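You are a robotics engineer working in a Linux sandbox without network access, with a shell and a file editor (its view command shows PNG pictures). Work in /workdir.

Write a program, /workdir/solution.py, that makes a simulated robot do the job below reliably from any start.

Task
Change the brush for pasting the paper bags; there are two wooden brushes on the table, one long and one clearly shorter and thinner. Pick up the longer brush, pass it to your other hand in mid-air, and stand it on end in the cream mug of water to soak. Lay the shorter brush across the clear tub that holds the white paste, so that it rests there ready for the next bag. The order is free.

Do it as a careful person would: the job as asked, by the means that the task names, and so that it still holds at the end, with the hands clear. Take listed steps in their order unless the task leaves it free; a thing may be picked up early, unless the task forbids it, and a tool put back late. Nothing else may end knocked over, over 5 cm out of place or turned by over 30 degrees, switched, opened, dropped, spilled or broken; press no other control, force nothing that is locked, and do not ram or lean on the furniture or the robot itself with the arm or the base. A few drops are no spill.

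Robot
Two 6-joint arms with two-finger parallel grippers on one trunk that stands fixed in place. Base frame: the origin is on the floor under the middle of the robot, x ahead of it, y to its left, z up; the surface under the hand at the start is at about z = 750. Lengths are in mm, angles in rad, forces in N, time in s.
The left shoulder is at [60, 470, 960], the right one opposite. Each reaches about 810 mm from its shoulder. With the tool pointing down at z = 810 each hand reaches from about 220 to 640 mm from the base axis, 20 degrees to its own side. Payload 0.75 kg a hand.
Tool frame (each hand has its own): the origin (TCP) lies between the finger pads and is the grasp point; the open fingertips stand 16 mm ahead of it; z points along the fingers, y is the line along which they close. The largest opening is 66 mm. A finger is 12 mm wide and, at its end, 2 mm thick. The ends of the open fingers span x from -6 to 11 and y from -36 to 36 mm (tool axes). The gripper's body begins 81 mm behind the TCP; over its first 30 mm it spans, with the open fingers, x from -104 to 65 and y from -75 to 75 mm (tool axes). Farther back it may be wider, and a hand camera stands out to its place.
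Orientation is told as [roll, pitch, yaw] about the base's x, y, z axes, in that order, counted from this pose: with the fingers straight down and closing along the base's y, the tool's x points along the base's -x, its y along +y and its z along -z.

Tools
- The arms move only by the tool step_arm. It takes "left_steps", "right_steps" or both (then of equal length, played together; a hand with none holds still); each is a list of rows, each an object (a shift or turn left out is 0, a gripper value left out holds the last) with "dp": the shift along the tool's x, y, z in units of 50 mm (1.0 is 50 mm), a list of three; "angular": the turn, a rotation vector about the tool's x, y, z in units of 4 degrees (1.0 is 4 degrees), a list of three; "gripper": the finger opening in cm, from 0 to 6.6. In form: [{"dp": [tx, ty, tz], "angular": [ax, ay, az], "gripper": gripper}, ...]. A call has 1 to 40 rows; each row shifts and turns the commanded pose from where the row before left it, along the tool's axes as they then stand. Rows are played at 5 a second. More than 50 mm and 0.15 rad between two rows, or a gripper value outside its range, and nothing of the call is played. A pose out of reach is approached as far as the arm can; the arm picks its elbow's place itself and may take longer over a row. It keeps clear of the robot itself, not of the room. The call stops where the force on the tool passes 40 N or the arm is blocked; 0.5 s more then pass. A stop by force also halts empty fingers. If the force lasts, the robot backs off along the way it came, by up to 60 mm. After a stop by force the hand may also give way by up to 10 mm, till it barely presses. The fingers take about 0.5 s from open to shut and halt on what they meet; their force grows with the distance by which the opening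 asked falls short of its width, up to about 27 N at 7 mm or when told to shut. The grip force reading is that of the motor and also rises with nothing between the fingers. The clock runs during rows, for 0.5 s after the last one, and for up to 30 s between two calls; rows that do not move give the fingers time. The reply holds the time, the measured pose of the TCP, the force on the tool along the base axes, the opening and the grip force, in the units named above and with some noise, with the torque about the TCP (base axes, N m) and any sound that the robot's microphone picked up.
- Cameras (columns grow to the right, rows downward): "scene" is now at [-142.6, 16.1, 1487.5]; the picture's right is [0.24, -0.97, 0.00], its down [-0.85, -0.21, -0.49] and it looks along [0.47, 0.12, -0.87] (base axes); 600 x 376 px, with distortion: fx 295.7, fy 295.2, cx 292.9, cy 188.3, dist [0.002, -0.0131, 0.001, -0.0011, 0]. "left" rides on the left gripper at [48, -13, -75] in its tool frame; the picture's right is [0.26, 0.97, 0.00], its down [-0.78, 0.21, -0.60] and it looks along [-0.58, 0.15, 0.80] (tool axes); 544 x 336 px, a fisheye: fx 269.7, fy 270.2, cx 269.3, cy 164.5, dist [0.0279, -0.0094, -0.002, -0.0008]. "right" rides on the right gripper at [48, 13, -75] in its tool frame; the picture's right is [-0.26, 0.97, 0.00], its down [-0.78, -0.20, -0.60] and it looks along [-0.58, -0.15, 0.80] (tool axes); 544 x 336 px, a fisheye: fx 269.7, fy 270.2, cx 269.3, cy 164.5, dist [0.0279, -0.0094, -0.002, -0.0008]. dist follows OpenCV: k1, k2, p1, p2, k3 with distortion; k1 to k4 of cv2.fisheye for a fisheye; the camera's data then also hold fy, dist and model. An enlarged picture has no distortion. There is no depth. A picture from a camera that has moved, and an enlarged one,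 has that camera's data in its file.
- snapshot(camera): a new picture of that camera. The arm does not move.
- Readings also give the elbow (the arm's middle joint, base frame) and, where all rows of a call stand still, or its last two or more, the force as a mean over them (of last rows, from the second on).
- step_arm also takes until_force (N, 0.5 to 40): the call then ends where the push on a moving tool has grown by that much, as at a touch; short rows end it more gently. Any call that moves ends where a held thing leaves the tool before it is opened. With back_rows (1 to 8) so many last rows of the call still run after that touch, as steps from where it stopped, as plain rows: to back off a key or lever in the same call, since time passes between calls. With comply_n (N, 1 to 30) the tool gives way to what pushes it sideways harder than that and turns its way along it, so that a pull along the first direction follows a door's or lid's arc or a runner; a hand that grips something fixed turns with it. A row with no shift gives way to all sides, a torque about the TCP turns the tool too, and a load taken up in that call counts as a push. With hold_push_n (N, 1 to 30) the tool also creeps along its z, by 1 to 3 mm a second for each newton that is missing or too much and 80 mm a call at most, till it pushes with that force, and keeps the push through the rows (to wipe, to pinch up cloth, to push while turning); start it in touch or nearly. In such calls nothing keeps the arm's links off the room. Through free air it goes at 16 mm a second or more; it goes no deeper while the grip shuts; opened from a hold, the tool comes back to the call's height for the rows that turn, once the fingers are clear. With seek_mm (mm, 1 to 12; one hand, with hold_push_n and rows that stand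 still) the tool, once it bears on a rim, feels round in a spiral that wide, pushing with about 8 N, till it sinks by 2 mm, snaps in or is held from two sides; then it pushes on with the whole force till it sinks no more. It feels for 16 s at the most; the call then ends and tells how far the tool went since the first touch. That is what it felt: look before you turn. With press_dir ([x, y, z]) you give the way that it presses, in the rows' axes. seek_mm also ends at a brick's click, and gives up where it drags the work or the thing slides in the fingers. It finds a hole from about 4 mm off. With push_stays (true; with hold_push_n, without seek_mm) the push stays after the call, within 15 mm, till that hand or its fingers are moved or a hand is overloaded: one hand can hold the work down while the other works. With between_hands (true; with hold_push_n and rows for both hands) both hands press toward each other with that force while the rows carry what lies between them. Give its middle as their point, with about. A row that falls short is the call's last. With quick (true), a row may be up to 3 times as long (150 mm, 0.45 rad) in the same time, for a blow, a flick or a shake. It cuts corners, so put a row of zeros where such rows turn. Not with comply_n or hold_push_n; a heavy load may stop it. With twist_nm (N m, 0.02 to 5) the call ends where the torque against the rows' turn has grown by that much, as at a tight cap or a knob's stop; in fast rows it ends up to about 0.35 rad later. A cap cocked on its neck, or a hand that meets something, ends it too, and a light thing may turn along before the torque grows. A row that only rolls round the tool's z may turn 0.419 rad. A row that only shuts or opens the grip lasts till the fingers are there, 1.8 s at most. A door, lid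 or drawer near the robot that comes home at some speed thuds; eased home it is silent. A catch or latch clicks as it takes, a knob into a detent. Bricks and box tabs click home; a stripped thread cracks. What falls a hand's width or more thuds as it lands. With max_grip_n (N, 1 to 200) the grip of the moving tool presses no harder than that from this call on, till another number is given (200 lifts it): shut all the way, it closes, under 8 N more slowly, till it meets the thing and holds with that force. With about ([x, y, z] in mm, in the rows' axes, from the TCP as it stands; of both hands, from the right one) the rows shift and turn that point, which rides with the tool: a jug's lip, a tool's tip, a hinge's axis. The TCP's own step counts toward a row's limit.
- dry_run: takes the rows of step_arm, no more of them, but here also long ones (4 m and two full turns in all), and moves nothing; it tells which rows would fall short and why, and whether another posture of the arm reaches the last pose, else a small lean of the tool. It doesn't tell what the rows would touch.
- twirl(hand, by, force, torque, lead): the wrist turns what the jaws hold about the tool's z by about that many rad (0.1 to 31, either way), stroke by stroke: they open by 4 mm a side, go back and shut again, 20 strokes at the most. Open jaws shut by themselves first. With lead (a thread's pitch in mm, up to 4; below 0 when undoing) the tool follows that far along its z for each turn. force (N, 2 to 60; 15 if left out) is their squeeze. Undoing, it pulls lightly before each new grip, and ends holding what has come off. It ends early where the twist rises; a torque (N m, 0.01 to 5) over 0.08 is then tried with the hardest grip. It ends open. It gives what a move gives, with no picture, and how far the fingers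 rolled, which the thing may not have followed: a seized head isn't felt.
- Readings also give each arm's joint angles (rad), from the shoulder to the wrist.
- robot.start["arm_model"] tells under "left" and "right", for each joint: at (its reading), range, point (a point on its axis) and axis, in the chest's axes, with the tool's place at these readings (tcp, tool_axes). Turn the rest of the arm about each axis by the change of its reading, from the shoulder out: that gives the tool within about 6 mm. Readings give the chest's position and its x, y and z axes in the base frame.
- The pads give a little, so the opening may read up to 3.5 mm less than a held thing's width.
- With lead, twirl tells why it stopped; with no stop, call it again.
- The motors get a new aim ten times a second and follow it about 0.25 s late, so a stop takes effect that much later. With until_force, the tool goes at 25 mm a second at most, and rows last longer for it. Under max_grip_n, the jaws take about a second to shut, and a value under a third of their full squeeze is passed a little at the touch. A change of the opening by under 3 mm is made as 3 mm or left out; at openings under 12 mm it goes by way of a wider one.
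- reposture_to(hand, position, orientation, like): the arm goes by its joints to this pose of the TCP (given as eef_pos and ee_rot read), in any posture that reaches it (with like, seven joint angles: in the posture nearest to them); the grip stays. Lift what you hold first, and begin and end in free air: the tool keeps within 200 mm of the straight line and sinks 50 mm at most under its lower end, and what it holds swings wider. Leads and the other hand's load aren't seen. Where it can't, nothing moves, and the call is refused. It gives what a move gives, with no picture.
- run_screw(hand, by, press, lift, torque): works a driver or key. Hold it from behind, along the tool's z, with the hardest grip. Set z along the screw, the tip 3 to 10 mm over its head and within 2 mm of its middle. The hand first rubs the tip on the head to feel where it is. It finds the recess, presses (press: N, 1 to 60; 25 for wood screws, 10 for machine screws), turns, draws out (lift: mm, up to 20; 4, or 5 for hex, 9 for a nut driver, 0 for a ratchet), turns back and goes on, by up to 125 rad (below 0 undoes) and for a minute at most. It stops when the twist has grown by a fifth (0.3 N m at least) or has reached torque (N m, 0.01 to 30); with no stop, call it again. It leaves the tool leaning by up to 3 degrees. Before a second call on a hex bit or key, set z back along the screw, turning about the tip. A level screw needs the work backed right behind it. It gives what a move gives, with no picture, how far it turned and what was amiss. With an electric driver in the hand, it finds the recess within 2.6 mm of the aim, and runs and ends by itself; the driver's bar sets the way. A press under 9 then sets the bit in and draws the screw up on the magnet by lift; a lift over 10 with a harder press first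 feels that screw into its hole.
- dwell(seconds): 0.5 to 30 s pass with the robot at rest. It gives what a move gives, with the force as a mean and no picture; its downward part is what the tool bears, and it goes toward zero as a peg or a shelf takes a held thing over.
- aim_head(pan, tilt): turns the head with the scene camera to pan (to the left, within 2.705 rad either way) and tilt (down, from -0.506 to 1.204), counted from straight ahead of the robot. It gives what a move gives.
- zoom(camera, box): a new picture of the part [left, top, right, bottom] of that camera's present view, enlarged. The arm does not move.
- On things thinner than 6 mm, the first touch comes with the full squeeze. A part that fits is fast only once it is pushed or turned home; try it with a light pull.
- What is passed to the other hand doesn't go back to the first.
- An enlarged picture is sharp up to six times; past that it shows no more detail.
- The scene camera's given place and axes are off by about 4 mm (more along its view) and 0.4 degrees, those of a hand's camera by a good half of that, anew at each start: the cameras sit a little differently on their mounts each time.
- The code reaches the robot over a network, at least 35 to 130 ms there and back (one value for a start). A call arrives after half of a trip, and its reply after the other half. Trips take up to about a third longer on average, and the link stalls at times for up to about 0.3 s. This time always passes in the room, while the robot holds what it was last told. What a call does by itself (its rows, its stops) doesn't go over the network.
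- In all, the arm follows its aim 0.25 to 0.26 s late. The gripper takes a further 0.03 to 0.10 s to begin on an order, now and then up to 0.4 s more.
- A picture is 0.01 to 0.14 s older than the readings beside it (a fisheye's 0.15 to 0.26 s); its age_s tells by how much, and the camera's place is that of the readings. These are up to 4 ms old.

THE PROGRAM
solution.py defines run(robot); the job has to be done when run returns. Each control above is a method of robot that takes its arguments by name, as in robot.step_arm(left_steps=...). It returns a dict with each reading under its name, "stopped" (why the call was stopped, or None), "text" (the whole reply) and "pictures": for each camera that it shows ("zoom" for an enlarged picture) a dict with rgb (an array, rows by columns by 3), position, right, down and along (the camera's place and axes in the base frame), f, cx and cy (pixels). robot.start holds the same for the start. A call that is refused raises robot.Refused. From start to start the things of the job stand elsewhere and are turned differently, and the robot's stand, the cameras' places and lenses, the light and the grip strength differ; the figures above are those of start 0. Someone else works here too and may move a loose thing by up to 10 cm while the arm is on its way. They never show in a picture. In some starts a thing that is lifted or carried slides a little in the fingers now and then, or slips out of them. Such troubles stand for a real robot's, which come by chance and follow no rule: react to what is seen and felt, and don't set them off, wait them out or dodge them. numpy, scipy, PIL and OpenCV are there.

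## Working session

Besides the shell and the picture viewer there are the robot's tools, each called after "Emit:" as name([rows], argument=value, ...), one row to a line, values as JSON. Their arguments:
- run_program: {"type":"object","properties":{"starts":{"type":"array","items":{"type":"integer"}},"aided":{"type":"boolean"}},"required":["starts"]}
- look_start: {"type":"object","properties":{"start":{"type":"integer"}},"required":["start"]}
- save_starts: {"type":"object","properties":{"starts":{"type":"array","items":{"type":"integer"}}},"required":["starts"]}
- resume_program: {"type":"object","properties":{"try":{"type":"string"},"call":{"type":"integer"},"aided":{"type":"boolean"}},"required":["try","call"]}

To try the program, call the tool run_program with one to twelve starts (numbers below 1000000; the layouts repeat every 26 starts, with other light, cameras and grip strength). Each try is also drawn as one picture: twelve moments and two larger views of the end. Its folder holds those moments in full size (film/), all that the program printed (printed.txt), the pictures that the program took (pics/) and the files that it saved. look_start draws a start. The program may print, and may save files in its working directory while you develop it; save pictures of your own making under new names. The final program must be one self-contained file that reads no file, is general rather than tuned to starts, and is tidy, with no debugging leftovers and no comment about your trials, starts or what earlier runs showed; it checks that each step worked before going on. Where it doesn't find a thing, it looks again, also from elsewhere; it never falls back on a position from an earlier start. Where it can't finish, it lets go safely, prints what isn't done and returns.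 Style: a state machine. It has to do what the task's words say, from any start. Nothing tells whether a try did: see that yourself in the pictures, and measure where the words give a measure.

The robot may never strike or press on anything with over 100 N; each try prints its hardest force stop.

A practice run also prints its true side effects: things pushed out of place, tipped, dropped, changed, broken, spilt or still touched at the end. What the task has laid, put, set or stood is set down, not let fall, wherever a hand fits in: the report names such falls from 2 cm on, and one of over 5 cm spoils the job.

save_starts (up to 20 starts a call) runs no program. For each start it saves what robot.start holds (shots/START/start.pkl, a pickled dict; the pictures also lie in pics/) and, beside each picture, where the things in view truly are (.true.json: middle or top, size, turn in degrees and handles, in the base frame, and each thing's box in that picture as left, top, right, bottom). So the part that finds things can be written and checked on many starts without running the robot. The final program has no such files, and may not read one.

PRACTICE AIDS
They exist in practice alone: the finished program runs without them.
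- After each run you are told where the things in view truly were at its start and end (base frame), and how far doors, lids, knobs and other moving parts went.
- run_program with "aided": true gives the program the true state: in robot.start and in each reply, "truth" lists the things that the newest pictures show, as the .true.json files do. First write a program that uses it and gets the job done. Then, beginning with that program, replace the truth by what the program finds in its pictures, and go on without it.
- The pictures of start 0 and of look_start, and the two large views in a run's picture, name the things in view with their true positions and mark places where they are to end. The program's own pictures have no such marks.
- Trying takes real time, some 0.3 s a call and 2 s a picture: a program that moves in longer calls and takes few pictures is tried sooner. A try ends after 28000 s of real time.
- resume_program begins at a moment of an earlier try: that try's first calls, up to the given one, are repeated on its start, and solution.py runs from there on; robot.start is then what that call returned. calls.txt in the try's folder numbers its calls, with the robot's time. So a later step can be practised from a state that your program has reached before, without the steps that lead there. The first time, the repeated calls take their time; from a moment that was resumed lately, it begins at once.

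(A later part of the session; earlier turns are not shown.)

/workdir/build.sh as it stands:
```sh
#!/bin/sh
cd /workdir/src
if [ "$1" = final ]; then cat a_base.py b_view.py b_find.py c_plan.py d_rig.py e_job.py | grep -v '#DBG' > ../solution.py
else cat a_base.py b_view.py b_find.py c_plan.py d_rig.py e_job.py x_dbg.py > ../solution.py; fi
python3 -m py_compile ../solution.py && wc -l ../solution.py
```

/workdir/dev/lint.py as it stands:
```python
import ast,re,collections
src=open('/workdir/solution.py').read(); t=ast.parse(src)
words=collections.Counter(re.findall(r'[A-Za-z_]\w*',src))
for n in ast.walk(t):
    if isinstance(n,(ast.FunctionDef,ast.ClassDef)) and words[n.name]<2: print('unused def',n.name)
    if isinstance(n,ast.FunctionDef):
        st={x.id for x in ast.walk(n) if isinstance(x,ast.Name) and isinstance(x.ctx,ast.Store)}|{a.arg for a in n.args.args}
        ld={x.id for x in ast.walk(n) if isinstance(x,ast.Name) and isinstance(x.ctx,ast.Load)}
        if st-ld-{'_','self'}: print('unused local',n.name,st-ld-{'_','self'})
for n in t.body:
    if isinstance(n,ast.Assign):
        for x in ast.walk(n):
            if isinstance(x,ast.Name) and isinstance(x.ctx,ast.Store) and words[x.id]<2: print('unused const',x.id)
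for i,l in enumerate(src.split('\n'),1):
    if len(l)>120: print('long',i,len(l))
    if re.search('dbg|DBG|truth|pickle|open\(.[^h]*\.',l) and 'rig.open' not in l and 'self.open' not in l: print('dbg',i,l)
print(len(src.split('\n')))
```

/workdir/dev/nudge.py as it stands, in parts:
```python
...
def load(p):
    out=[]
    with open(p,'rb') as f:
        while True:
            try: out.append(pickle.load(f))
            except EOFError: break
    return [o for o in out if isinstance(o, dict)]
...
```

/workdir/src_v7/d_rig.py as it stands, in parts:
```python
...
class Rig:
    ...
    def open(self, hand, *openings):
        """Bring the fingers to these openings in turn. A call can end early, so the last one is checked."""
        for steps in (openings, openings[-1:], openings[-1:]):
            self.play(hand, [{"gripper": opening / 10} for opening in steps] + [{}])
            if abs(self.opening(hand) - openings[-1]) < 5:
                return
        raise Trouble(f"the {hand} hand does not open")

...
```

Emit:
run_program(starts=[2005,2017,2002,2011,2014,2021], aided=true)

```text
start 2005: the program ran to its end; ended at 182 s after 101 calls; force stops 0; side effects: none; picture: runs/048_start2005/film.png
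truly, at the start (base frame, mm): paste brush middle [264.0, 338.0, 811.0], turned 109.0 degrees; mug middle [412.0, 158.0, 797.0], turned -135.0 degrees; narrow brush middle [239.0, 183.0, 755.0], turned 138.0 degrees; paste tub middle [282.0, 349.0, 778.0], turned -35.0 degrees; starch paste middle [273.0, 355.0, 769.0]; cardboard former middle [67.0, 574.0, 753.0], turned -45.0 degrees; card mat middle [9.0, 521.0, 750.0], its own corners [[-249.0, 586.0, 750.0], [63.0, 258.0, 750.0], [253.0, 467.0, 750.0], [-30.0, 773.0, 750.0]], 100% lying open; paper sheet under the former middle [-18.0, 536.0, 751.0], its own corners [[-286.0, 587.0, 750.0], [53.0, 264.0, 751.0], [233.0, 501.0, 751.0], [-72.0, 791.0, 750.0]], 100% lying open; small paper sheet middle [395.0, 639.0, 751.0], its own corners [[292.0, 634.0, 751.0], [379.0, 537.0, 751.0], [498.0, 644.0, 751.0], [411.0, 741.0, 751.0]], 100% lying open; small paper sheet middle [395.0, 642.0, 751.0], its own corners [[293.0, 630.0, 751.0], [386.0, 539.0, 751.0], [498.0, 653.0, 751.0], [405.0, 744.0, 751.0]], 100% lying open; small paper sheet middle [395.0, 644.0, 751.0], its own corners [[293.0, 632.0, 751.0], [386.0, 542.0, 751.0], [497.0, 657.0, 751.0], [404.0, 747.0, 751.0]], 100% lying open; small paper sheet middle [402.0, 641.0, 750.0], its own corners [[299.0, 634.0, 750.0], [388.0, 539.0, 750.0], [505.0, 648.0, 750.0], [416.0, 744.0, 750.0]], 100% lying open; spare blank middle [574.0, 393.0, 751.0], its own corners [[331.0, 446.0, 751.0], [631.0, 152.0, 751.0], [817.0, 341.0, 751.0], [517.0, 635.0, 751.0]], 100% lying open; spare blank middle [578.0, 397.0, 751.0], its own corners [[334.0, 447.0, 751.0], [637.0, 156.0, 751.0], [821.0, 346.0, 751.0], [519.0, 638.0, 751.0]], 100% lying open; spare blank middle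 [576.0, 387.0, 751.0], its own corners [[335.0, 445.0, 751.0], [628.0, 145.0, 751.0], [818.0, 330.0, 751.0], [524.0, 630.0, 751.0]], 100% lying open; spare blank middle [580.0, 386.0, 752.0], its own corners [[339.0, 446.0, 752.0], [630.0, 142.0, 752.0], [821.0, 326.0, 752.0], [530.0, 629.0, 752.0]], 100% lying open
truly, at the end (base frame, mm): paste brush middle [454.0, 115.0, 899.0], turned 124.0 degrees; mug middle [412.0, 158.0, 797.0], turned -135.0 degrees; narrow brush middle [277.0, 335.0, 810.0], turned 57.0 degrees; paste tub middle [282.0, 349.0, 778.0], turned -35.0 degrees; starch paste middle [273.0, 355.0, 769.0]; small paper sheet middle [395.0, 639.0, 751.0], its own corners [[292.0, 634.0, 751.0], [379.0, 537.0, 751.0], [498.0, 644.0, 751.0], [411.0, 741.0, 751.0]], 100% lying open; small paper sheet middle [395.0, 642.0, 751.0], its own corners [[293.0, 630.0, 751.0], [386.0, 539.0, 751.0], [498.0, 653.0, 751.0], [405.0, 744.0, 751.0]], 100% lying open; small paper sheet middle [402.0, 641.0, 750.0], its own corners [[299.0, 634.0, 750.0], [388.0, 539.0, 750.0], [505.0, 648.0, 750.0], [416.0, 744.0, 750.0]], 100% lying open; small paper sheet middle [395.0, 644.0, 751.0], its own corners [[293.0, 632.0, 751.0], [386.0, 542.0, 751.0], [497.0, 657.0, 751.0], [404.0, 747.0, 751.0]], 100% lying open; spare blank middle [574.0, 393.0, 751.0], its own corners [[331.0, 446.0, 751.0], [631.0, 152.0, 751.0], [817.0, 341.0, 751.0], [517.0, 635.0, 751.0]], 100% lying open; spare blank middle [578.0, 397.0, 751.0], its own corners [[334.0, 447.0, 751.0], [637.0, 156.0, 751.0], [821.0, 346.0, 751.0], [519.0, 638.0, 751.0]], 100% lying open; spare blank middle [576.0, 387.0, 751.0], its own corners [[335.0, 445.0, 751.0], [628.0, 145.0, 751.0], [818.0, 330.0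, 751.0], [524.0, 630.0, 751.0]], 100% lying open; spare blank middle [579.0, 388.0, 750.0], its own corners [[338.0, 448.0, 750.0], [628.0, 144.0, 750.0], [820.0, 327.0, 751.0], [530.0, 631.0, 750.0]], 100% lying open; spare blank middle [580.0, 386.0, 752.0], its own corners [[339.0, 446.0, 752.0], [630.0, 142.0, 752.0], [821.0, 326.0, 752.0], [530.0, 629.0, 752.0]], 100% lying open; spare blank middle [585.0, 387.0, 750.0], its own corners [[341.0, 436.0, 750.0], [646.0, 147.0, 750.0], [829.0, 339.0, 750.0], [524.0, 628.0, 750.0]], 100% lying open; cardboard former middle [67.0, 574.0, 753.0], turned -45.0 degrees
pick_narrow: the left hand's camera does not find the narrow brush
Done.

start 2017: the program ran to its end; ended at 152 s after 92 calls; force stops 0; side effects: none; picture: runs/048_start2017/film.png
truly, at the start (base frame, mm): paste brush middle [464.0, 13.0, 811.0], turned 64.0 degrees; mug middle [508.0, -247.0, 797.0], turned 179.0 degrees; narrow brush middle [374.0, -139.0, 755.0], turned -86.0 degrees; paste tub middle [479.0, 14.0, 778.0], turned -81.0 degrees; starch paste middle [474.0, 27.0, 769.0]; bone folder middle [492.0, -339.0, 753.0], turned -18.0 degrees; half-made paper bag middle [418.0, 308.0, 754.0]; card mat middle [425.0, 312.0, 750.0], its own corners [[288.0, 541.0, 750.0], [276.0, 88.0, 750.0], [559.0, 101.0, 750.0], [575.0, 518.0, 750.0]], 100% lying open; paper sheet under the former middle [416.0, 342.0, 751.0], its own corners [[263.0, 568.0, 750.0], [274.0, 99.0, 751.0], [569.0, 139.0, 751.0], [558.0, 560.0, 750.0]], 100% lying open; cardboard former middle [503.0, 309.0, 753.0], turned -90.0 degrees
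truly, at the end (base frame, mm): paste brush middle [526.0, -313.0, 903.0], turned 92.0 degrees; mug middle [508.0, -247.0, 797.0], turned 179.0 degrees; narrow brush middle [476.0, 10.0, 810.0], turned -1.0 degrees; paste tub middle [479.0, 14.0, 778.0], turned -81.0 degrees; paper sheet under the former middle [416.0, 342.0, 751.0], its own corners [[263.0, 568.0, 750.0], [274.0, 99.0, 751.0], [569.0, 139.0, 751.0], [558.0, 560.0, 750.0]], 100% lying open; half-made paper bag middle [418.0, 308.0, 754.0]; card mat middle [425.0, 312.0, 750.0], its own corners [[288.0, 541.0, 750.0], [276.0, 88.0, 750.0], [559.0, 101.0, 750.0], [575.0, 518.0, 750.0]], 100% lying open; bone folder middle [492.0, -339.0, 753.0], turned -18.0 degrees; cardboard former middle [503.0, 309.0, 753.0], turned -90.0 degrees; paper bag middle [525.0, 661.0, 752.0]; paper bag middle [550.0, 700.0, 782.0]; paper bag middle [528.0, 708.0, 775.0]; paper bag middle [529.0, 703.0, 771.0]; paper bag middle [528.0, 700.0, 768.0]; paper bag middle [523.0, 699.0, 764.0]; paper bag middle [542.0, 705.0, 778.0]
Done.

start 2002: the program ran to its end; ended at 200 s after 107 calls; force stops 0; side effects: none; picture: runs/048_start2002/film.png
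truly, at the start (base frame, mm): paste brush middle [414.0, 63.0, 811.0], turned 64.0 degrees; mug middle [391.0, -166.0, 797.0], turned -89.0 degrees; narrow brush middle [264.0, -57.0, 755.0], turned -118.0 degrees; paste tub middle [429.0, 63.0, 778.0], turned -81.0 degrees; starch paste middle [424.0, 77.0, 769.0]; bone folder middle [442.0, -289.0, 753.0], turned -18.0 degrees; half-made paper bag middle [368.0, 358.0, 754.0]; card mat middle [375.0, 362.0, 750.0], its own corners [[238.0, 591.0, 750.0], [226.0, 138.0, 750.0], [509.0, 151.0, 750.0], [525.0, 568.0, 750.0]], 100% lying open; cardboard former middle [453.0, 359.0, 753.0], turned -90.0 degrees; paper sheet under the former middle [366.0, 392.0, 751.0], its own corners [[213.0, 618.0, 750.0], [224.0, 149.0, 751.0], [519.0, 189.0, 751.0], [508.0, 610.0, 750.0]], 100% lying open; spare blank middle [681.0, -134.0, 751.0], its own corners [[551.0, 78.0, 751.0], [546.0, -342.0, 751.0], [811.0, -345.0, 751.0], [816.0, 75.0, 751.0]], 100% lying open; spare blank middle [683.0, -138.0, 752.0], its own corners [[555.0, 75.0, 752.0], [546.0, -345.0, 752.0], [811.0, -350.0, 752.0], [820.0, 70.0, 752.0]], 100% lying open; spare blank middle [684.0, -128.0, 751.0], its own corners [[549.0, 81.0, 751.0], [554.0, -339.0, 751.0], [819.0, -337.0, 751.0], [814.0, 83.0, 751.0]], 100% lying open; spare blank middle [683.0, -135.0, 750.0], its own corners [[556.0, 78.0, 750.0], [546.0, -342.0, 750.0], [811.0, -349.0, 751.0], [821.0, 71.0, 750.0]], 100% lying open; spare blank middle [689.0, -128.0, 751.0], its own corners [[553.0, 80.0, 751.0], [560.0, -340.0, 751.0], [825.0, -336.0, 751.0], [818.0, 84.0, 751.0]], 100% lying open; spare blank middle [687.0, -140.0, 750.0], its own corners [[550.0, 66.0, 750.0], [560.0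, -353.0, 750.0], [825.0, -347.0, 750.0], [814.0, 73.0, 750.0]], 100% lying open
truly, at the end (base frame, mm): paste brush middle [435.0, -100.0, 902.0], turned -134.0 degrees; mug middle [391.0, -166.0, 797.0], turned -89.0 degrees; narrow brush middle [415.0, 56.0, 810.0], turned 9.0 degrees; paste tub middle [428.0, 64.0, 778.0], turned -81.0 degrees; paper sheet under the former middle [366.0, 392.0, 751.0], its own corners [[213.0, 618.0, 750.0], [224.0, 149.0, 751.0], [519.0, 189.0, 751.0], [508.0, 610.0, 750.0]], 100% lying open; half-made paper bag middle [368.0, 358.0, 754.0]; card mat middle [375.0, 362.0, 750.0], its own corners [[238.0, 591.0, 750.0], [226.0, 138.0, 750.0], [509.0, 151.0, 750.0], [525.0, 568.0, 750.0]], 100% lying open; cardboard former middle [453.0, 359.0, 753.0], turned -90.0 degrees; bone folder middle [442.0, -289.0, 753.0], turned -18.0 degrees; paper bag middle [475.0, 711.0, 752.0]; paper bag middle [500.0, 750.0, 782.0]; paper bag middle [478.0, 758.0, 775.0]; paper bag middle [479.0, 753.0, 771.0]; paper bag middle [492.0, 755.0, 778.0]; paper bag middle [478.0, 750.0, 768.0]; paper bag middle [473.0, 749.0, 764.0]
pick_narrow: the narrow brush is no longer where it was
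Done.

start 2011: the program ran to its end; ended at 139 s after 88 calls; force stops 0; side effects: none; picture: runs/048_start2011/film.png
truly, at the start (base frame, mm): paste brush middle [408.0, -178.0, 811.0], turned 19.0 degrees; mug middle [258.0, -360.0, 797.0], turned -135.0 degrees; narrow brush middle [257.0, -181.0, 755.0], turned 50.0 degrees; paste tub middle [419.0, -188.0, 778.0], turned -126.0 degrees; starch paste middle [425.0, -175.0, 769.0]; bone folder middle [179.0, -446.0, 753.0], turned -63.0 degrees; half-made paper bag middle [584.0, 64.0, 754.0]; card mat middle [592.0, 62.0, 750.0], its own corners [[657.0, 320.0, 750.0], [328.0, 8.0, 750.0], [538.0, -182.0, 750.0], [844.0, 101.0, 750.0]], 100% lying open; spare blank middle [458.0, -506.0, 751.0], its own corners [[516.0, -264.0, 751.0], [215.0, -557.0, 751.0], [400.0, -747.0, 751.0], [701.0, -454.0, 751.0]], 100% lying open; spare blank middle [456.0, -509.0, 752.0], its own corners [[516.0, -268.0, 752.0], [213.0, -559.0, 752.0], [397.0, -750.0, 752.0], [700.0, -460.0, 752.0]], 100% lying open; spare blank middle [458.0, -508.0, 750.0], its own corners [[519.0, -267.0, 750.0], [215.0, -557.0, 750.0], [398.0, -749.0, 751.0], [702.0, -459.0, 750.0]], 100% lying open; spare blank middle [464.0, -503.0, 751.0], its own corners [[516.0, -261.0, 751.0], [222.0, -561.0, 751.0], [412.0, -746.0, 751.0], [706.0, -446.0, 751.0]], 100% lying open; spare blank middle [458.0, -514.0, 750.0], its own corners [[506.0, -271.0, 750.0], [217.0, -575.0, 750.0], [409.0, -758.0, 750.0], [699.0, -453.0, 750.0]], 100% lying open; spare blank middle [468.0, -507.0, 751.0], its own corners [[518.0, -264.0, 751.0], [226.0, -566.0, 751.0], [417.0, -750.0, 751.0], [709.0, -448.0, 751.0]], 100% lying open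; paper sheet under the former middle [606.0, 89.0, 751.0], its own corners [[658.0, 357.0, 750.0], [335.0, 18.0, 751.0], [572.0, -162.0, 751.0], [861.0, 143.0, 750.0]], 100% lying open
truly, at the end (base frame, mm): paste brush middle [311.0, -397.0, 898.0], turned 130.0 degrees; mug middle [258.0, -360.0, 797.0], turned -135.0 degrees; narrow brush middle [414.0, -180.0, 810.0], turned -36.0 degrees; paste tub middle [419.0, -187.0, 778.0], turned -126.0 degrees; spare blank middle [456.0, -509.0, 752.0], its own corners [[516.0, -268.0, 752.0], [213.0, -559.0, 752.0], [397.0, -750.0, 752.0], [700.0, -460.0, 752.0]], 100% lying open; spare blank middle [458.0, -506.0, 751.0], its own corners [[516.0, -264.0, 751.0], [215.0, -557.0, 751.0], [400.0, -747.0, 751.0], [701.0, -454.0, 751.0]], 100% lying open; spare blank middle [458.0, -508.0, 750.0], its own corners [[519.0, -267.0, 750.0], [215.0, -557.0, 750.0], [398.0, -749.0, 751.0], [702.0, -459.0, 750.0]], 100% lying open; spare blank middle [458.0, -514.0, 750.0], its own corners [[506.0, -271.0, 750.0], [217.0, -575.0, 750.0], [409.0, -758.0, 750.0], [699.0, -453.0, 750.0]], 100% lying open; spare blank middle [464.0, -503.0, 751.0], its own corners [[516.0, -261.0, 751.0], [222.0, -561.0, 751.0], [412.0, -746.0, 751.0], [706.0, -446.0, 751.0]], 100% lying open; spare blank middle [468.0, -507.0, 751.0], its own corners [[518.0, -264.0, 751.0], [226.0, -566.0, 751.0], [417.0, -750.0, 751.0], [709.0, -448.0, 751.0]], 100% lying open; bone folder middle [179.0, -446.0, 753.0], turned -63.0 degrees; starch paste middle [425.0, -182.0, 770.0]
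Done.

start 2014: the program ran to its end; ended at 145 s after 87 calls; force stops 0; side effects: none; picture: runs/048_start2014/film.png
truly, at the start (base frame, mm): paste brush middle [414.0, 63.0, 811.0], turned 64.0 degrees; mug middle [448.0, -184.0, 797.0], turned 87.0 degrees; narrow brush middle [221.0, -20.0, 755.0], turned -92.0 degrees; paste tub middle [429.0, 64.0, 778.0], turned -81.0 degrees; starch paste middle [424.0, 77.0, 769.0]; half-made paper bag middle [368.0, 358.0, 754.0]; card mat middle [375.0, 362.0, 750.0], its own corners [[238.0, 591.0, 750.0], [226.0, 138.0, 750.0], [509.0, 151.0, 750.0], [525.0, 568.0, 750.0]], 100% lying open; bone folder middle [442.0, -289.0, 753.0], turned -18.0 degrees; cardboard former middle [453.0, 359.0, 753.0], turned -90.0 degrees; paper sheet under the former middle [366.0, 392.0, 751.0], its own corners [[213.0, 618.0, 750.0], [224.0, 149.0, 751.0], [519.0, 189.0, 751.0], [508.0, 610.0, 750.0]], 100% lying open
truly, at the end (base frame, mm): paste brush middle [499.0, -243.0, 900.0], turned 143.0 degrees; mug middle [448.0, -184.0, 797.0], turned 87.0 degrees; narrow brush middle [419.0, 59.0, 810.0], turned 10.0 degrees; paste tub middle [429.0, 64.0, 778.0], turned -81.0 degrees; paper sheet under the former middle [366.0, 392.0, 751.0], its own corners [[213.0, 618.0, 750.0], [224.0, 149.0, 751.0], [519.0, 189.0, 751.0], [508.0, 610.0, 750.0]], 100% lying open; half-made paper bag middle [368.0, 358.0, 754.0]; card mat middle [375.0, 362.0, 750.0], its own corners [[238.0, 591.0, 750.0], [226.0, 138.0, 750.0], [509.0, 151.0, 750.0], [525.0, 568.0, 750.0]], 100% lying open; cardboard former middle [453.0, 359.0, 753.0], turned -90.0 degrees; bone folder middle [442.0, -289.0, 753.0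], turned -18.0 degrees; paper bag middle [475.0, 711.0, 752.0]; paper bag middle [500.0, 750.0, 782.0]; paper bag middle [478.0, 758.0, 775.0]; paper bag middle [479.0, 753.0, 771.0]; paper bag middle [492.0, 755.0, 778.0]; paper bag middle [478.0, 750.0, 768.0]; paper bag middle [473.0, 749.0, 764.0]
Done.

start 2021: the program ran to its end; ended at 151 s after 97 calls; force stops 0; side effects: none; picture: runs/048_start2021/film.png
truly, at the start (base frame, mm): paste brush middle [364.0, 163.0, 811.0], turned 64.0 degrees; mug middle [379.0, -80.0, 797.0], turned -177.0 degrees; narrow brush middle [216.0, -20.0, 755.0], turned -78.0 degrees; paste tub middle [379.0, 163.0, 778.0], turned -81.0 degrees; starch paste middle [374.0, 177.0, 769.0]; bone folder middle [392.0, -189.0, 753.0], turned -18.0 degrees; half-made paper bag middle [318.0, 458.0, 754.0]; card mat middle [325.0, 462.0, 750.0], its own corners [[188.0, 691.0, 750.0], [176.0, 238.0, 750.0], [459.0, 251.0, 750.0], [475.0, 668.0, 750.0]], 100% lying open; cardboard former middle [403.0, 459.0, 753.0], turned -90.0 degrees; paper sheet under the former middle [316.0, 492.0, 751.0], its own corners [[163.0, 718.0, 750.0], [174.0, 249.0, 751.0], [469.0, 289.0, 751.0], [458.0, 710.0, 750.0]], 100% lying open
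truly, at the end (base frame, mm): paste brush middle [433.0, -134.0, 903.0], turned 124.0 degrees; mug middle [379.0, -80.0, 797.0], turned -177.0 degrees; narrow brush middle [372.0, 164.0, 810.0], turned 9.0 degrees; paste tub middle [379.0, 164.0, 778.0], turned -81.0 degrees; half-made paper bag middle [318.0, 458.0, 754.0]; card mat middle [325.0, 462.0, 750.0], its own corners [[188.0, 691.0, 750.0], [176.0, 238.0, 750.0], [459.0, 251.0, 750.0], [475.0, 668.0, 750.0]], 100% lying open; paper sheet under the former middle [316.0, 492.0, 751.0], its own corners [[163.0, 718.0, 750.0], [174.0, 249.0, 751.0], [469.0, 289.0, 751.0], [458.0, 710.0, 750.0]], 100% lying open; cardboard former middle [403.0, 459.0, 753.0], turned -90.0 degrees; starch paste middle [379.0, 171.0, 770.0]; bone folder middle [392.0, -189.0, 753.0], turned -18.0 degrees
Done.
```

```bash
cd /workdir && for r in 048_start2005 048_start2002; do echo "== $r"; sed -n '/STATE pick_narrow/,/STATE lay_narrow/p' runs/$r/dbg.txt | grep -v "share\|mugs\|tub score\|handle 1" | cut -c1-170; python3 - <<EOF
import pickle
f=open('/workdir/runs/$r/log.pkl','rb'); last=None; i=0
while True:
    try: e=pickle.load(f)
    except EOFError: break
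    if not isinstance(e,dict): continue
    t=[(x['centre'],x['yaw']) for x in e['truth'] if x['name']=='narrow brush']
    if t and t!=last: print('   truth pic',i,e['tag'],round(e['reading']['time']),t); last=t
    i+=1
EOF
done; python3 dev/audit.py 48 30; grep -h "pull out" runs/048*/dbg.txt
```

```text
== 048_start2005
STATE pick_narrow t111 cpu10
  plan left cost 2.4+1.6 s 135 z [-0.2  0.1 -1. ]
      t117 l n2 p[ 339.   473.2 1081.6] q[  1 -15 102  -1  93   1] F[ 0 -1 -1] w38.1 g0.1 
      t121 l n14 p[258.2 176.1 850.7] q[-53  20 107  -6  67  -7] F[ 0 -1  5] w38.1 g0.1 
      t122 l n5 p[249.9 178.9 828.2] q[-53  22 109  -7  64  -7] F[ 4 -3  6] w38.1 g0.2 
    pic#21 left
    measure n62 whole[1 0] misfit 5.8 bias 0.19 d [-0.5  0.1  6.2] a [4.4 4.6]
  standoff 65.0 error [-1.2 -0.9  6.2] moved [ 0.2 -0.6 -6.2]
      t124 l n6 p[239.4 182.2 786.9] q[-54  26 112  -8  56  -1] F[ 3 -2  6] w38.1 g0.1 
    pic#22 left
    measure n21 whole[1 1] misfit 123.7 bias 0.60 d [-86.1 -34.8 -23.3] a [  3.9 -29.6]
  TROUBLE the left hand's camera does not find the narrow brush
STATE recover t124 cpu12
      t127 l n8 p[244.6 183.3 820.8] q[-53  23 108  -8  65  -1] F[ -3   2 -10] w38.1 g0.1 
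STATE survey t127 cpu12
      t131 l n15 p[ 340.1  470.5 1075.7] q[  2 -15 103  -2  93   1] F[ 1 -1 -9] w38.1 g0.0 
    pic#23 zoom
    pic#24 zoom
    pic#25 zoom
    pic#26 zoom
    standing score 1.00 towards 303 veer 0 lean 34
  mug [422.6 168.4 845. ] 9 TRUE [412.0, 158.0, 797.0] yaw-135.0 foot750.0
  tub [281.  344.4 806. ] 147 TRUE [282.0, 349.0, 778.0] yaw-35.0 foot750.0
  long mid[457.4 114.8 898.4] yaw123.0 el-56.0 TRUE [454.0, 115.0, 899.0] yaw124.0 el56 foot754.0
  narrow mid[258.4 111.5 755. ] yaw141.0 el0.0 TRUE [258.0, 113.0, 755.0] yaw142.0 el1 foot748.0
STATE pick_narrow t131 cpu13
  plan left cost 1.9+1.2 s 135 z [ 0.  0. -1.]
      t136 l n2 p[ 340.8  470.7 1077.8] q[  2 -15 102  -2  93   1] F[ 3 -1 -6] w38.1 g0.1 
      t140 l n16 p[256.4 122.  856.1] q[-61  18 106   2  55 -24] F[ 1 -1  6] w38.1 g0.1 
      t142 l n5 p[249.9 117.7 831.6] q[-62  21 107   0  51 -23] F[ 3 -2  6] w38.1 g0.1 
    pic#27 left
    measure n64 whole[1 0] misfit 2.6 bias 0.21 d [-0.1 -5.8 -3.7] a [4.2 1.2]
  standoff 65.0 error [ 0.4 -5.3 -3.1] moved [-3.6 -4.6  3.7]
      t144 l n6 p[245.6 113.4 797.4] q[-63  26 108   0  47 -20] F[ 2 -3  7] w38.1 g0.1 
    pic#28 left
    measure n61 whole[1 0] misfit 2.4 bias 0.30 d [ 2.4 -1.  -1. ] a [ 0.2 -0.2]
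  standoff 28.0 error [-0.2 -0.3 -1.3] moved [-4.3 -5.4  4.7]
      t145 l n2 p[244.9 113.6 797. ] q[-63  26 108   0  46 -19] F[ 2 -4  4] w25.9 g0.1 
      t147 l n7 p[244.9 113.2 765.5] q[-63  30 108   0  42 -19] F[-1  0 11] w26.2 g0.2 
    pic#29 left
    measure n56 whole[0 0] misfit 3.6 bias 0.03 d [ 1.6 -1.3 -2.4] a [0.2 0.6]
  standoff 0 error [-0.4 -1.  -7.6] moved [-5.3 -6.3  7.1]
      t148 l n2 p[249.  116.3 765.7] q[-62  30 108   0  42 -19] F[ 4  2 14] w9.0 g22.2 
      t150 l n5 p[242.  120.9 769.6] q[-62  30 108   0  45 -19] F[ 4 -3 -9] w8.8 g21.8 
      t152 l n5 p[246.1 117.3 786.4] q[-62  27 108   0  46 -19] F[ 0 -2 -9] w8.8 g22.0 
  before pull out [249.  116.3 787.7] [-0.7  0.7  0. ]
  after pull out [259.  116.3 787.7] [-0.3  1.   0. ]
      t157 l n22 p[257.9 116.9 862.7] q[-61  18 104   0  57  12] F[ -1   1 -10] w8.6 g21.9 
STATE lay_narrow t157 cpu16
   truth pic 0 survey 5 [([239.0, 183.0, 755.0], 138.0)]
   truth pic 22 pick_narrow 124 [([258.0, 113.0, 755.0], 142.0)]
   truth pic 30 lay_narrow 160 [([275.0, 327.0, 903.0], 61.0)]
   truth pic 31 lay_narrow 166 [([277.0, 334.0, 834.0], 56.0)]
   truth pic 32 survey 180 [([277.0, 335.0, 810.0], 57.0)]
== 048_start2002
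STATE pick_narrow t122 cpu10
  plan left cost 1.6+1.4 s 135 z [-0.1 -0.2 -1. ]
      t128 l n2 p[ 334.3  476.1 1081.5] q[  3 -17 103  -2  92   3] F[ 4 -1 -3] w37.7 g0.1 
      t133 l n21 p[273.8 -33.6 843. ] q[-63  40  71 -12  61  60] F[-9 19  2] w37.7 g0.1 
      t135 l n5 p[269.2 -43.6 827.9] q[-64  43  71 -14  59  61] F[-8 17  3] w37.7 g0.1 
    pic#21 left
    measure n32 whole[0 1] misfit 4.4 bias -0.20 d [ 0.2 -3.7  6.5] a [0.2 2.6]
  standoff 65.0 error [0.9 3.7 5.9] moved [ 3.2 -1.9 -6.5]
      t137 l n6 p[267.4 -54.6 785.3] q[-64  49  68 -15  55  62] F[-8 18  5] w37.7 g0.0 
    pic#22 left
    measure n48 whole[0 1] misfit 24.8 bias -0.72 d [ 31.  -32.5  -9.4] a [-3.5 -4.7]
  TROUBLE the narrow brush is no longer where it was
STATE recover t137 cpu12
      t139 l n8 p[271.4 -43.7 817.8] q[-63  45  69 -14  60  62] F[ 10 -21  -7] w37.7 g0.1 
STATE survey t139 cpu12
      t144 l n21 p[ 343.2  475.5 1079.2] q[  3 -14 102  -2  93   3] F[13 -1  4] w37.7 g0.1 
    pic#23 zoom
    pic#24 zoom
    pic#25 zoom
    pic#26 zoom
    standing score 1.00 towards 45 veer 0 lean 34
  mug [ 391.1 -145.4  845. ] 4 TRUE [391.0, -166.0, 797.0] yaw-89.0 foot750.0
  tub [427.   62.9 806. ] 99 TRUE [428.0, 64.0, 778.0] yaw-81.0 foot750.0
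  long mid[ 436.3 -100.1  898.4] yaw-135.0 el-56.0 TRUE [435.0, -100.0, 902.0] yaw-134.0 el57 foot755.0
  narrow mid[ 274.3 -120.3  755. ] yaw-113.0 el0.0 TRUE [274.0, -125.0, 755.0] yaw-113.0 el1 foot748.0
STATE pick_narrow t144 cpu13
  plan left cost 3.6+1.8 s 115 z [ 0.1 -0.3 -0.9]
      t150 l n2 p[ 342.   475.9 1078.9] q[  3 -14 102  -2  93   3] F[10  1  3] w37.7 g0.1 
      t154 l n22 p[269.6 -73.8 842.9] q[-69  41  71  -1  50  47] F[-6 16  2] w37.7 g0.0 
      t156 l n5 p[270.8 -88.7 826.7] q[-69  45  67  -3  49  48] F[-6 20  2] w37.7 g0.1 
    pic#27 left
    measure n39 whole[0 1] misfit 3.7 bias -0.13 d [ 2.8 -1.3  4.4] a [0.6 1.3]
  standoff 65.0 error [-0.6  1.7  4.7] moved [ 0.9 -3.4 -4.1]
      t158 l n6 p[ 276.6 -103.7  787.8] q[-69  52  62  -3  47  48] F[-8 21  5] w37.7 g0.1 
    pic#28 left
    measure n42 whole[0 1] misfit 5.2 bias 0.09 d [1.5 1.6 0.6] a [ 0.1 -0.1]
  standoff 28.0 error [ 0.3 -2.8  0.2] moved [-0.3 -2.8 -4.9]
      t160 l n2 p[ 277.2 -104.8  788.4] q[-69  52  62  -3  47  48] F[-4 12  4] w25.7 g0.0 
      t162 l n6 p[ 276.6 -109.7  767.9] q[-69  55  59  -3  47  48] F[-7 21  4] w25.7 g0.0 
      t163 l n4 p[ 276.3 -109.4  765.9] q[-69  56  59  -3  47  48] F[-6 17  6] w25.7 g0.1 
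      t164 l n4 p[ 276.8 -110.2  765.8] q[-69  56  59  -3  47  48] F[-7 23  8] w26.0 g0.4 
      t166 l n4 p[ 277.3 -111.   765.7] q[-69  56  59  -3  46  48] F[-7 17 12] w26.3 g1.0 
    pic#29 left
    measure n43 whole[0 1] misfit 14.9 bias 0.07 d [ 1.1  1.2 -0.3] a [-0.1  0.7]
  standoff 0 error [ 0.6 -2.8  4.7] moved [-1.5 -2.3 -4.9]
      t167 l n2 p[ 276.8 -111.9  764.5] q[-69  56  59  -3  46  48] F[-6 17  9] w7.8 g22.3 
      t170 l n11 p[270.2 -96.8 829.5] q[-69  48  61  -3  54  48] F[  7 -19  -6] w7.8 g22.0 
STATE lay_narrow t170 cpu15
   truth pic 0 survey 7 [([264.0, -57.0, 755.0], -118.0)]
   truth pic 22 pick_narrow 137 [([274.0, -125.0, 755.0], -113.0)]
   truth pic 30 lay_narrow 180 [([425.0, 69.0, 908.0], 10.0)]
   truth pic 31 lay_narrow 186 [([413.0, 57.0, 838.0], 9.0)]
   truth pic 32 survey 198 [([415.0, 56.0, 810.0], 9.0)]
pick_long 6 pcts [23. 26. 28. 38. 58.]
    23 048_start2002 24 right 11
pass_on 6 pcts [51. 53. 55. 61. 71.]
stand_long 6 pcts [32. 32. 33. 37. 46.]
survey 6 pcts [232. 252. 271. 312. 323.]
pick_narrow 6 pcts [23. 25. 26. 30. 44.]
    23 048_start2002 167 left 23
    29 048_start2005 124 left 24
recover 2 pcts [30. 31. 32. 35. 40.]
    30 048_start2005 127 left 24
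lay_narrow 6 pcts [ 97. 102. 107. 118. 133.]
search 1 pcts [152. 152. 152. 152. 152.]
  before pull out [249.  116.3 787.7] [-0.7  0.7  0. ]
  after pull out [259.  116.3 787.7] [-0.3  1.   0. ]
  before pull out [ 255.3 -178.9  789. ] [-0.7 -0.7 -0. ]
  after pull out [ 265.3 -158.9  789. ] [-0.5 -0.9 -0. ]
```

```bash
cd /workdir && ./build.sh final && python3 dev/lint.py 2>/dev/null; cp solution.py solution_final_v3.py; md5sum solution.py; grep -n "dbg\|open(\|truth\|pickle" solution.py | grep -v "rig.open\|self.open\|def open"; diff solution_final_v2.py solution.py
```

```text
1593 ../solution.py
1594
0d6c4ccfaec2b9449697a8abf3d86a83  solution.py
847a848,862
> def plan_pull_out(hand, pose, kind, brush, obstacles):
>     """A pose level with this one, shifted and turned so that the held brush is not under the robot's plate."""
>     x, y, yaw = combinations(np.arange(0, 181, 10.0), np.arange(-80, 81, 20.0), np.arange(-45, 46, 15) * DEG)
>     gripper, held = tool_balls(NARROW_OPENING), brush_balls(kind, inverse(pose) @ brush)
>     things = [obstacle for obstacle in obstacles if obstacle not in FIXTURES]
>     costs = np.hypot(x, y) / 50 + np.abs(yaw) / (30 * DEG)
>     for share, height in ((1 / 3, 0), (2 / 3, 0), (1, 0), (1, 70)):
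>         poses = shift(place(pose) + share * (scaled(x, X) + scaled(y, Y))) @ turn(Z, share * yaw)
>         poses = poses @ shift(-place(pose)) @ pose
>         costs += np.minimum(awkwardness(hand, raised(poses, height), np.concatenate([gripper, held]), things, 50.0)
>                             + awkwardness(hand, poses, gripper, [base_plate], 10.0), 20)
>     still_under = np.clip(PLATE_FRONT + 40 - carry(poses, held[:, :3])[..., 0].min(-1), 0, None)
>     return poses[np.argmin(costs + (still_under / 7) ** 2)]
> 
> 
858c873
<     x, y, z, yaw, roll = combinations(np.arange(320, 521, 40), np.arange(-160, 161, 40), (TABLE + 180, TABLE + 215),
---
>     x, y, z, yaw, roll = combinations(np.arange(320, 521, 40), np.arange(-160, 161, 40), TABLE + np.r_[180, 215, 250],
865c880
<     tool = tool_balls(WIDE_OPEN)
---
>     tool = tool_balls(WIDE_OPEN) + [0, 0, 0, 30]  # the giver sags, and the taker follows it
868c883,885
<         costs += awkwardness(hand, poses, tool, obstacles, 35.0) + strain(solve_joints(hand, backed_off(poses, 90)))
---
>         for standoff in (0, 90):
>             free = np.isfinite(costs)
>             costs[free] += awkwardness(hand, backed_off(poses[free], standoff), tool, obstacles, 30.0)
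1280a1298
>         in_the_way = [base_plate, mug_body(self.mug, self.handle_ways)]
1302c1320
<                 if not np.isfinite(awkwardness(hand, pose[None], tool_balls(NARROW_OPENING), [base_plate])[0]):
---
>                 if not np.isfinite(awkwardness(hand, pose[None], tool_balls(NARROW_OPENING), in_the_way)[0]):
1329,1330c1347
<         under_plate = PLATE_FRONT + 25 - brush_ends(kind, brush)[:, 0].min()
<         if under_plate > 0:
---
>         if brush_ends(kind, brush)[:, 0].min() < PLATE_FRONT + 25:
1332c1349
<             lifted = shift(under_plate * X) @ lifted
---
>             lifted = plan_pull_out(hand, lifted, kind, raised(brush, 22), self.obstacles())
```

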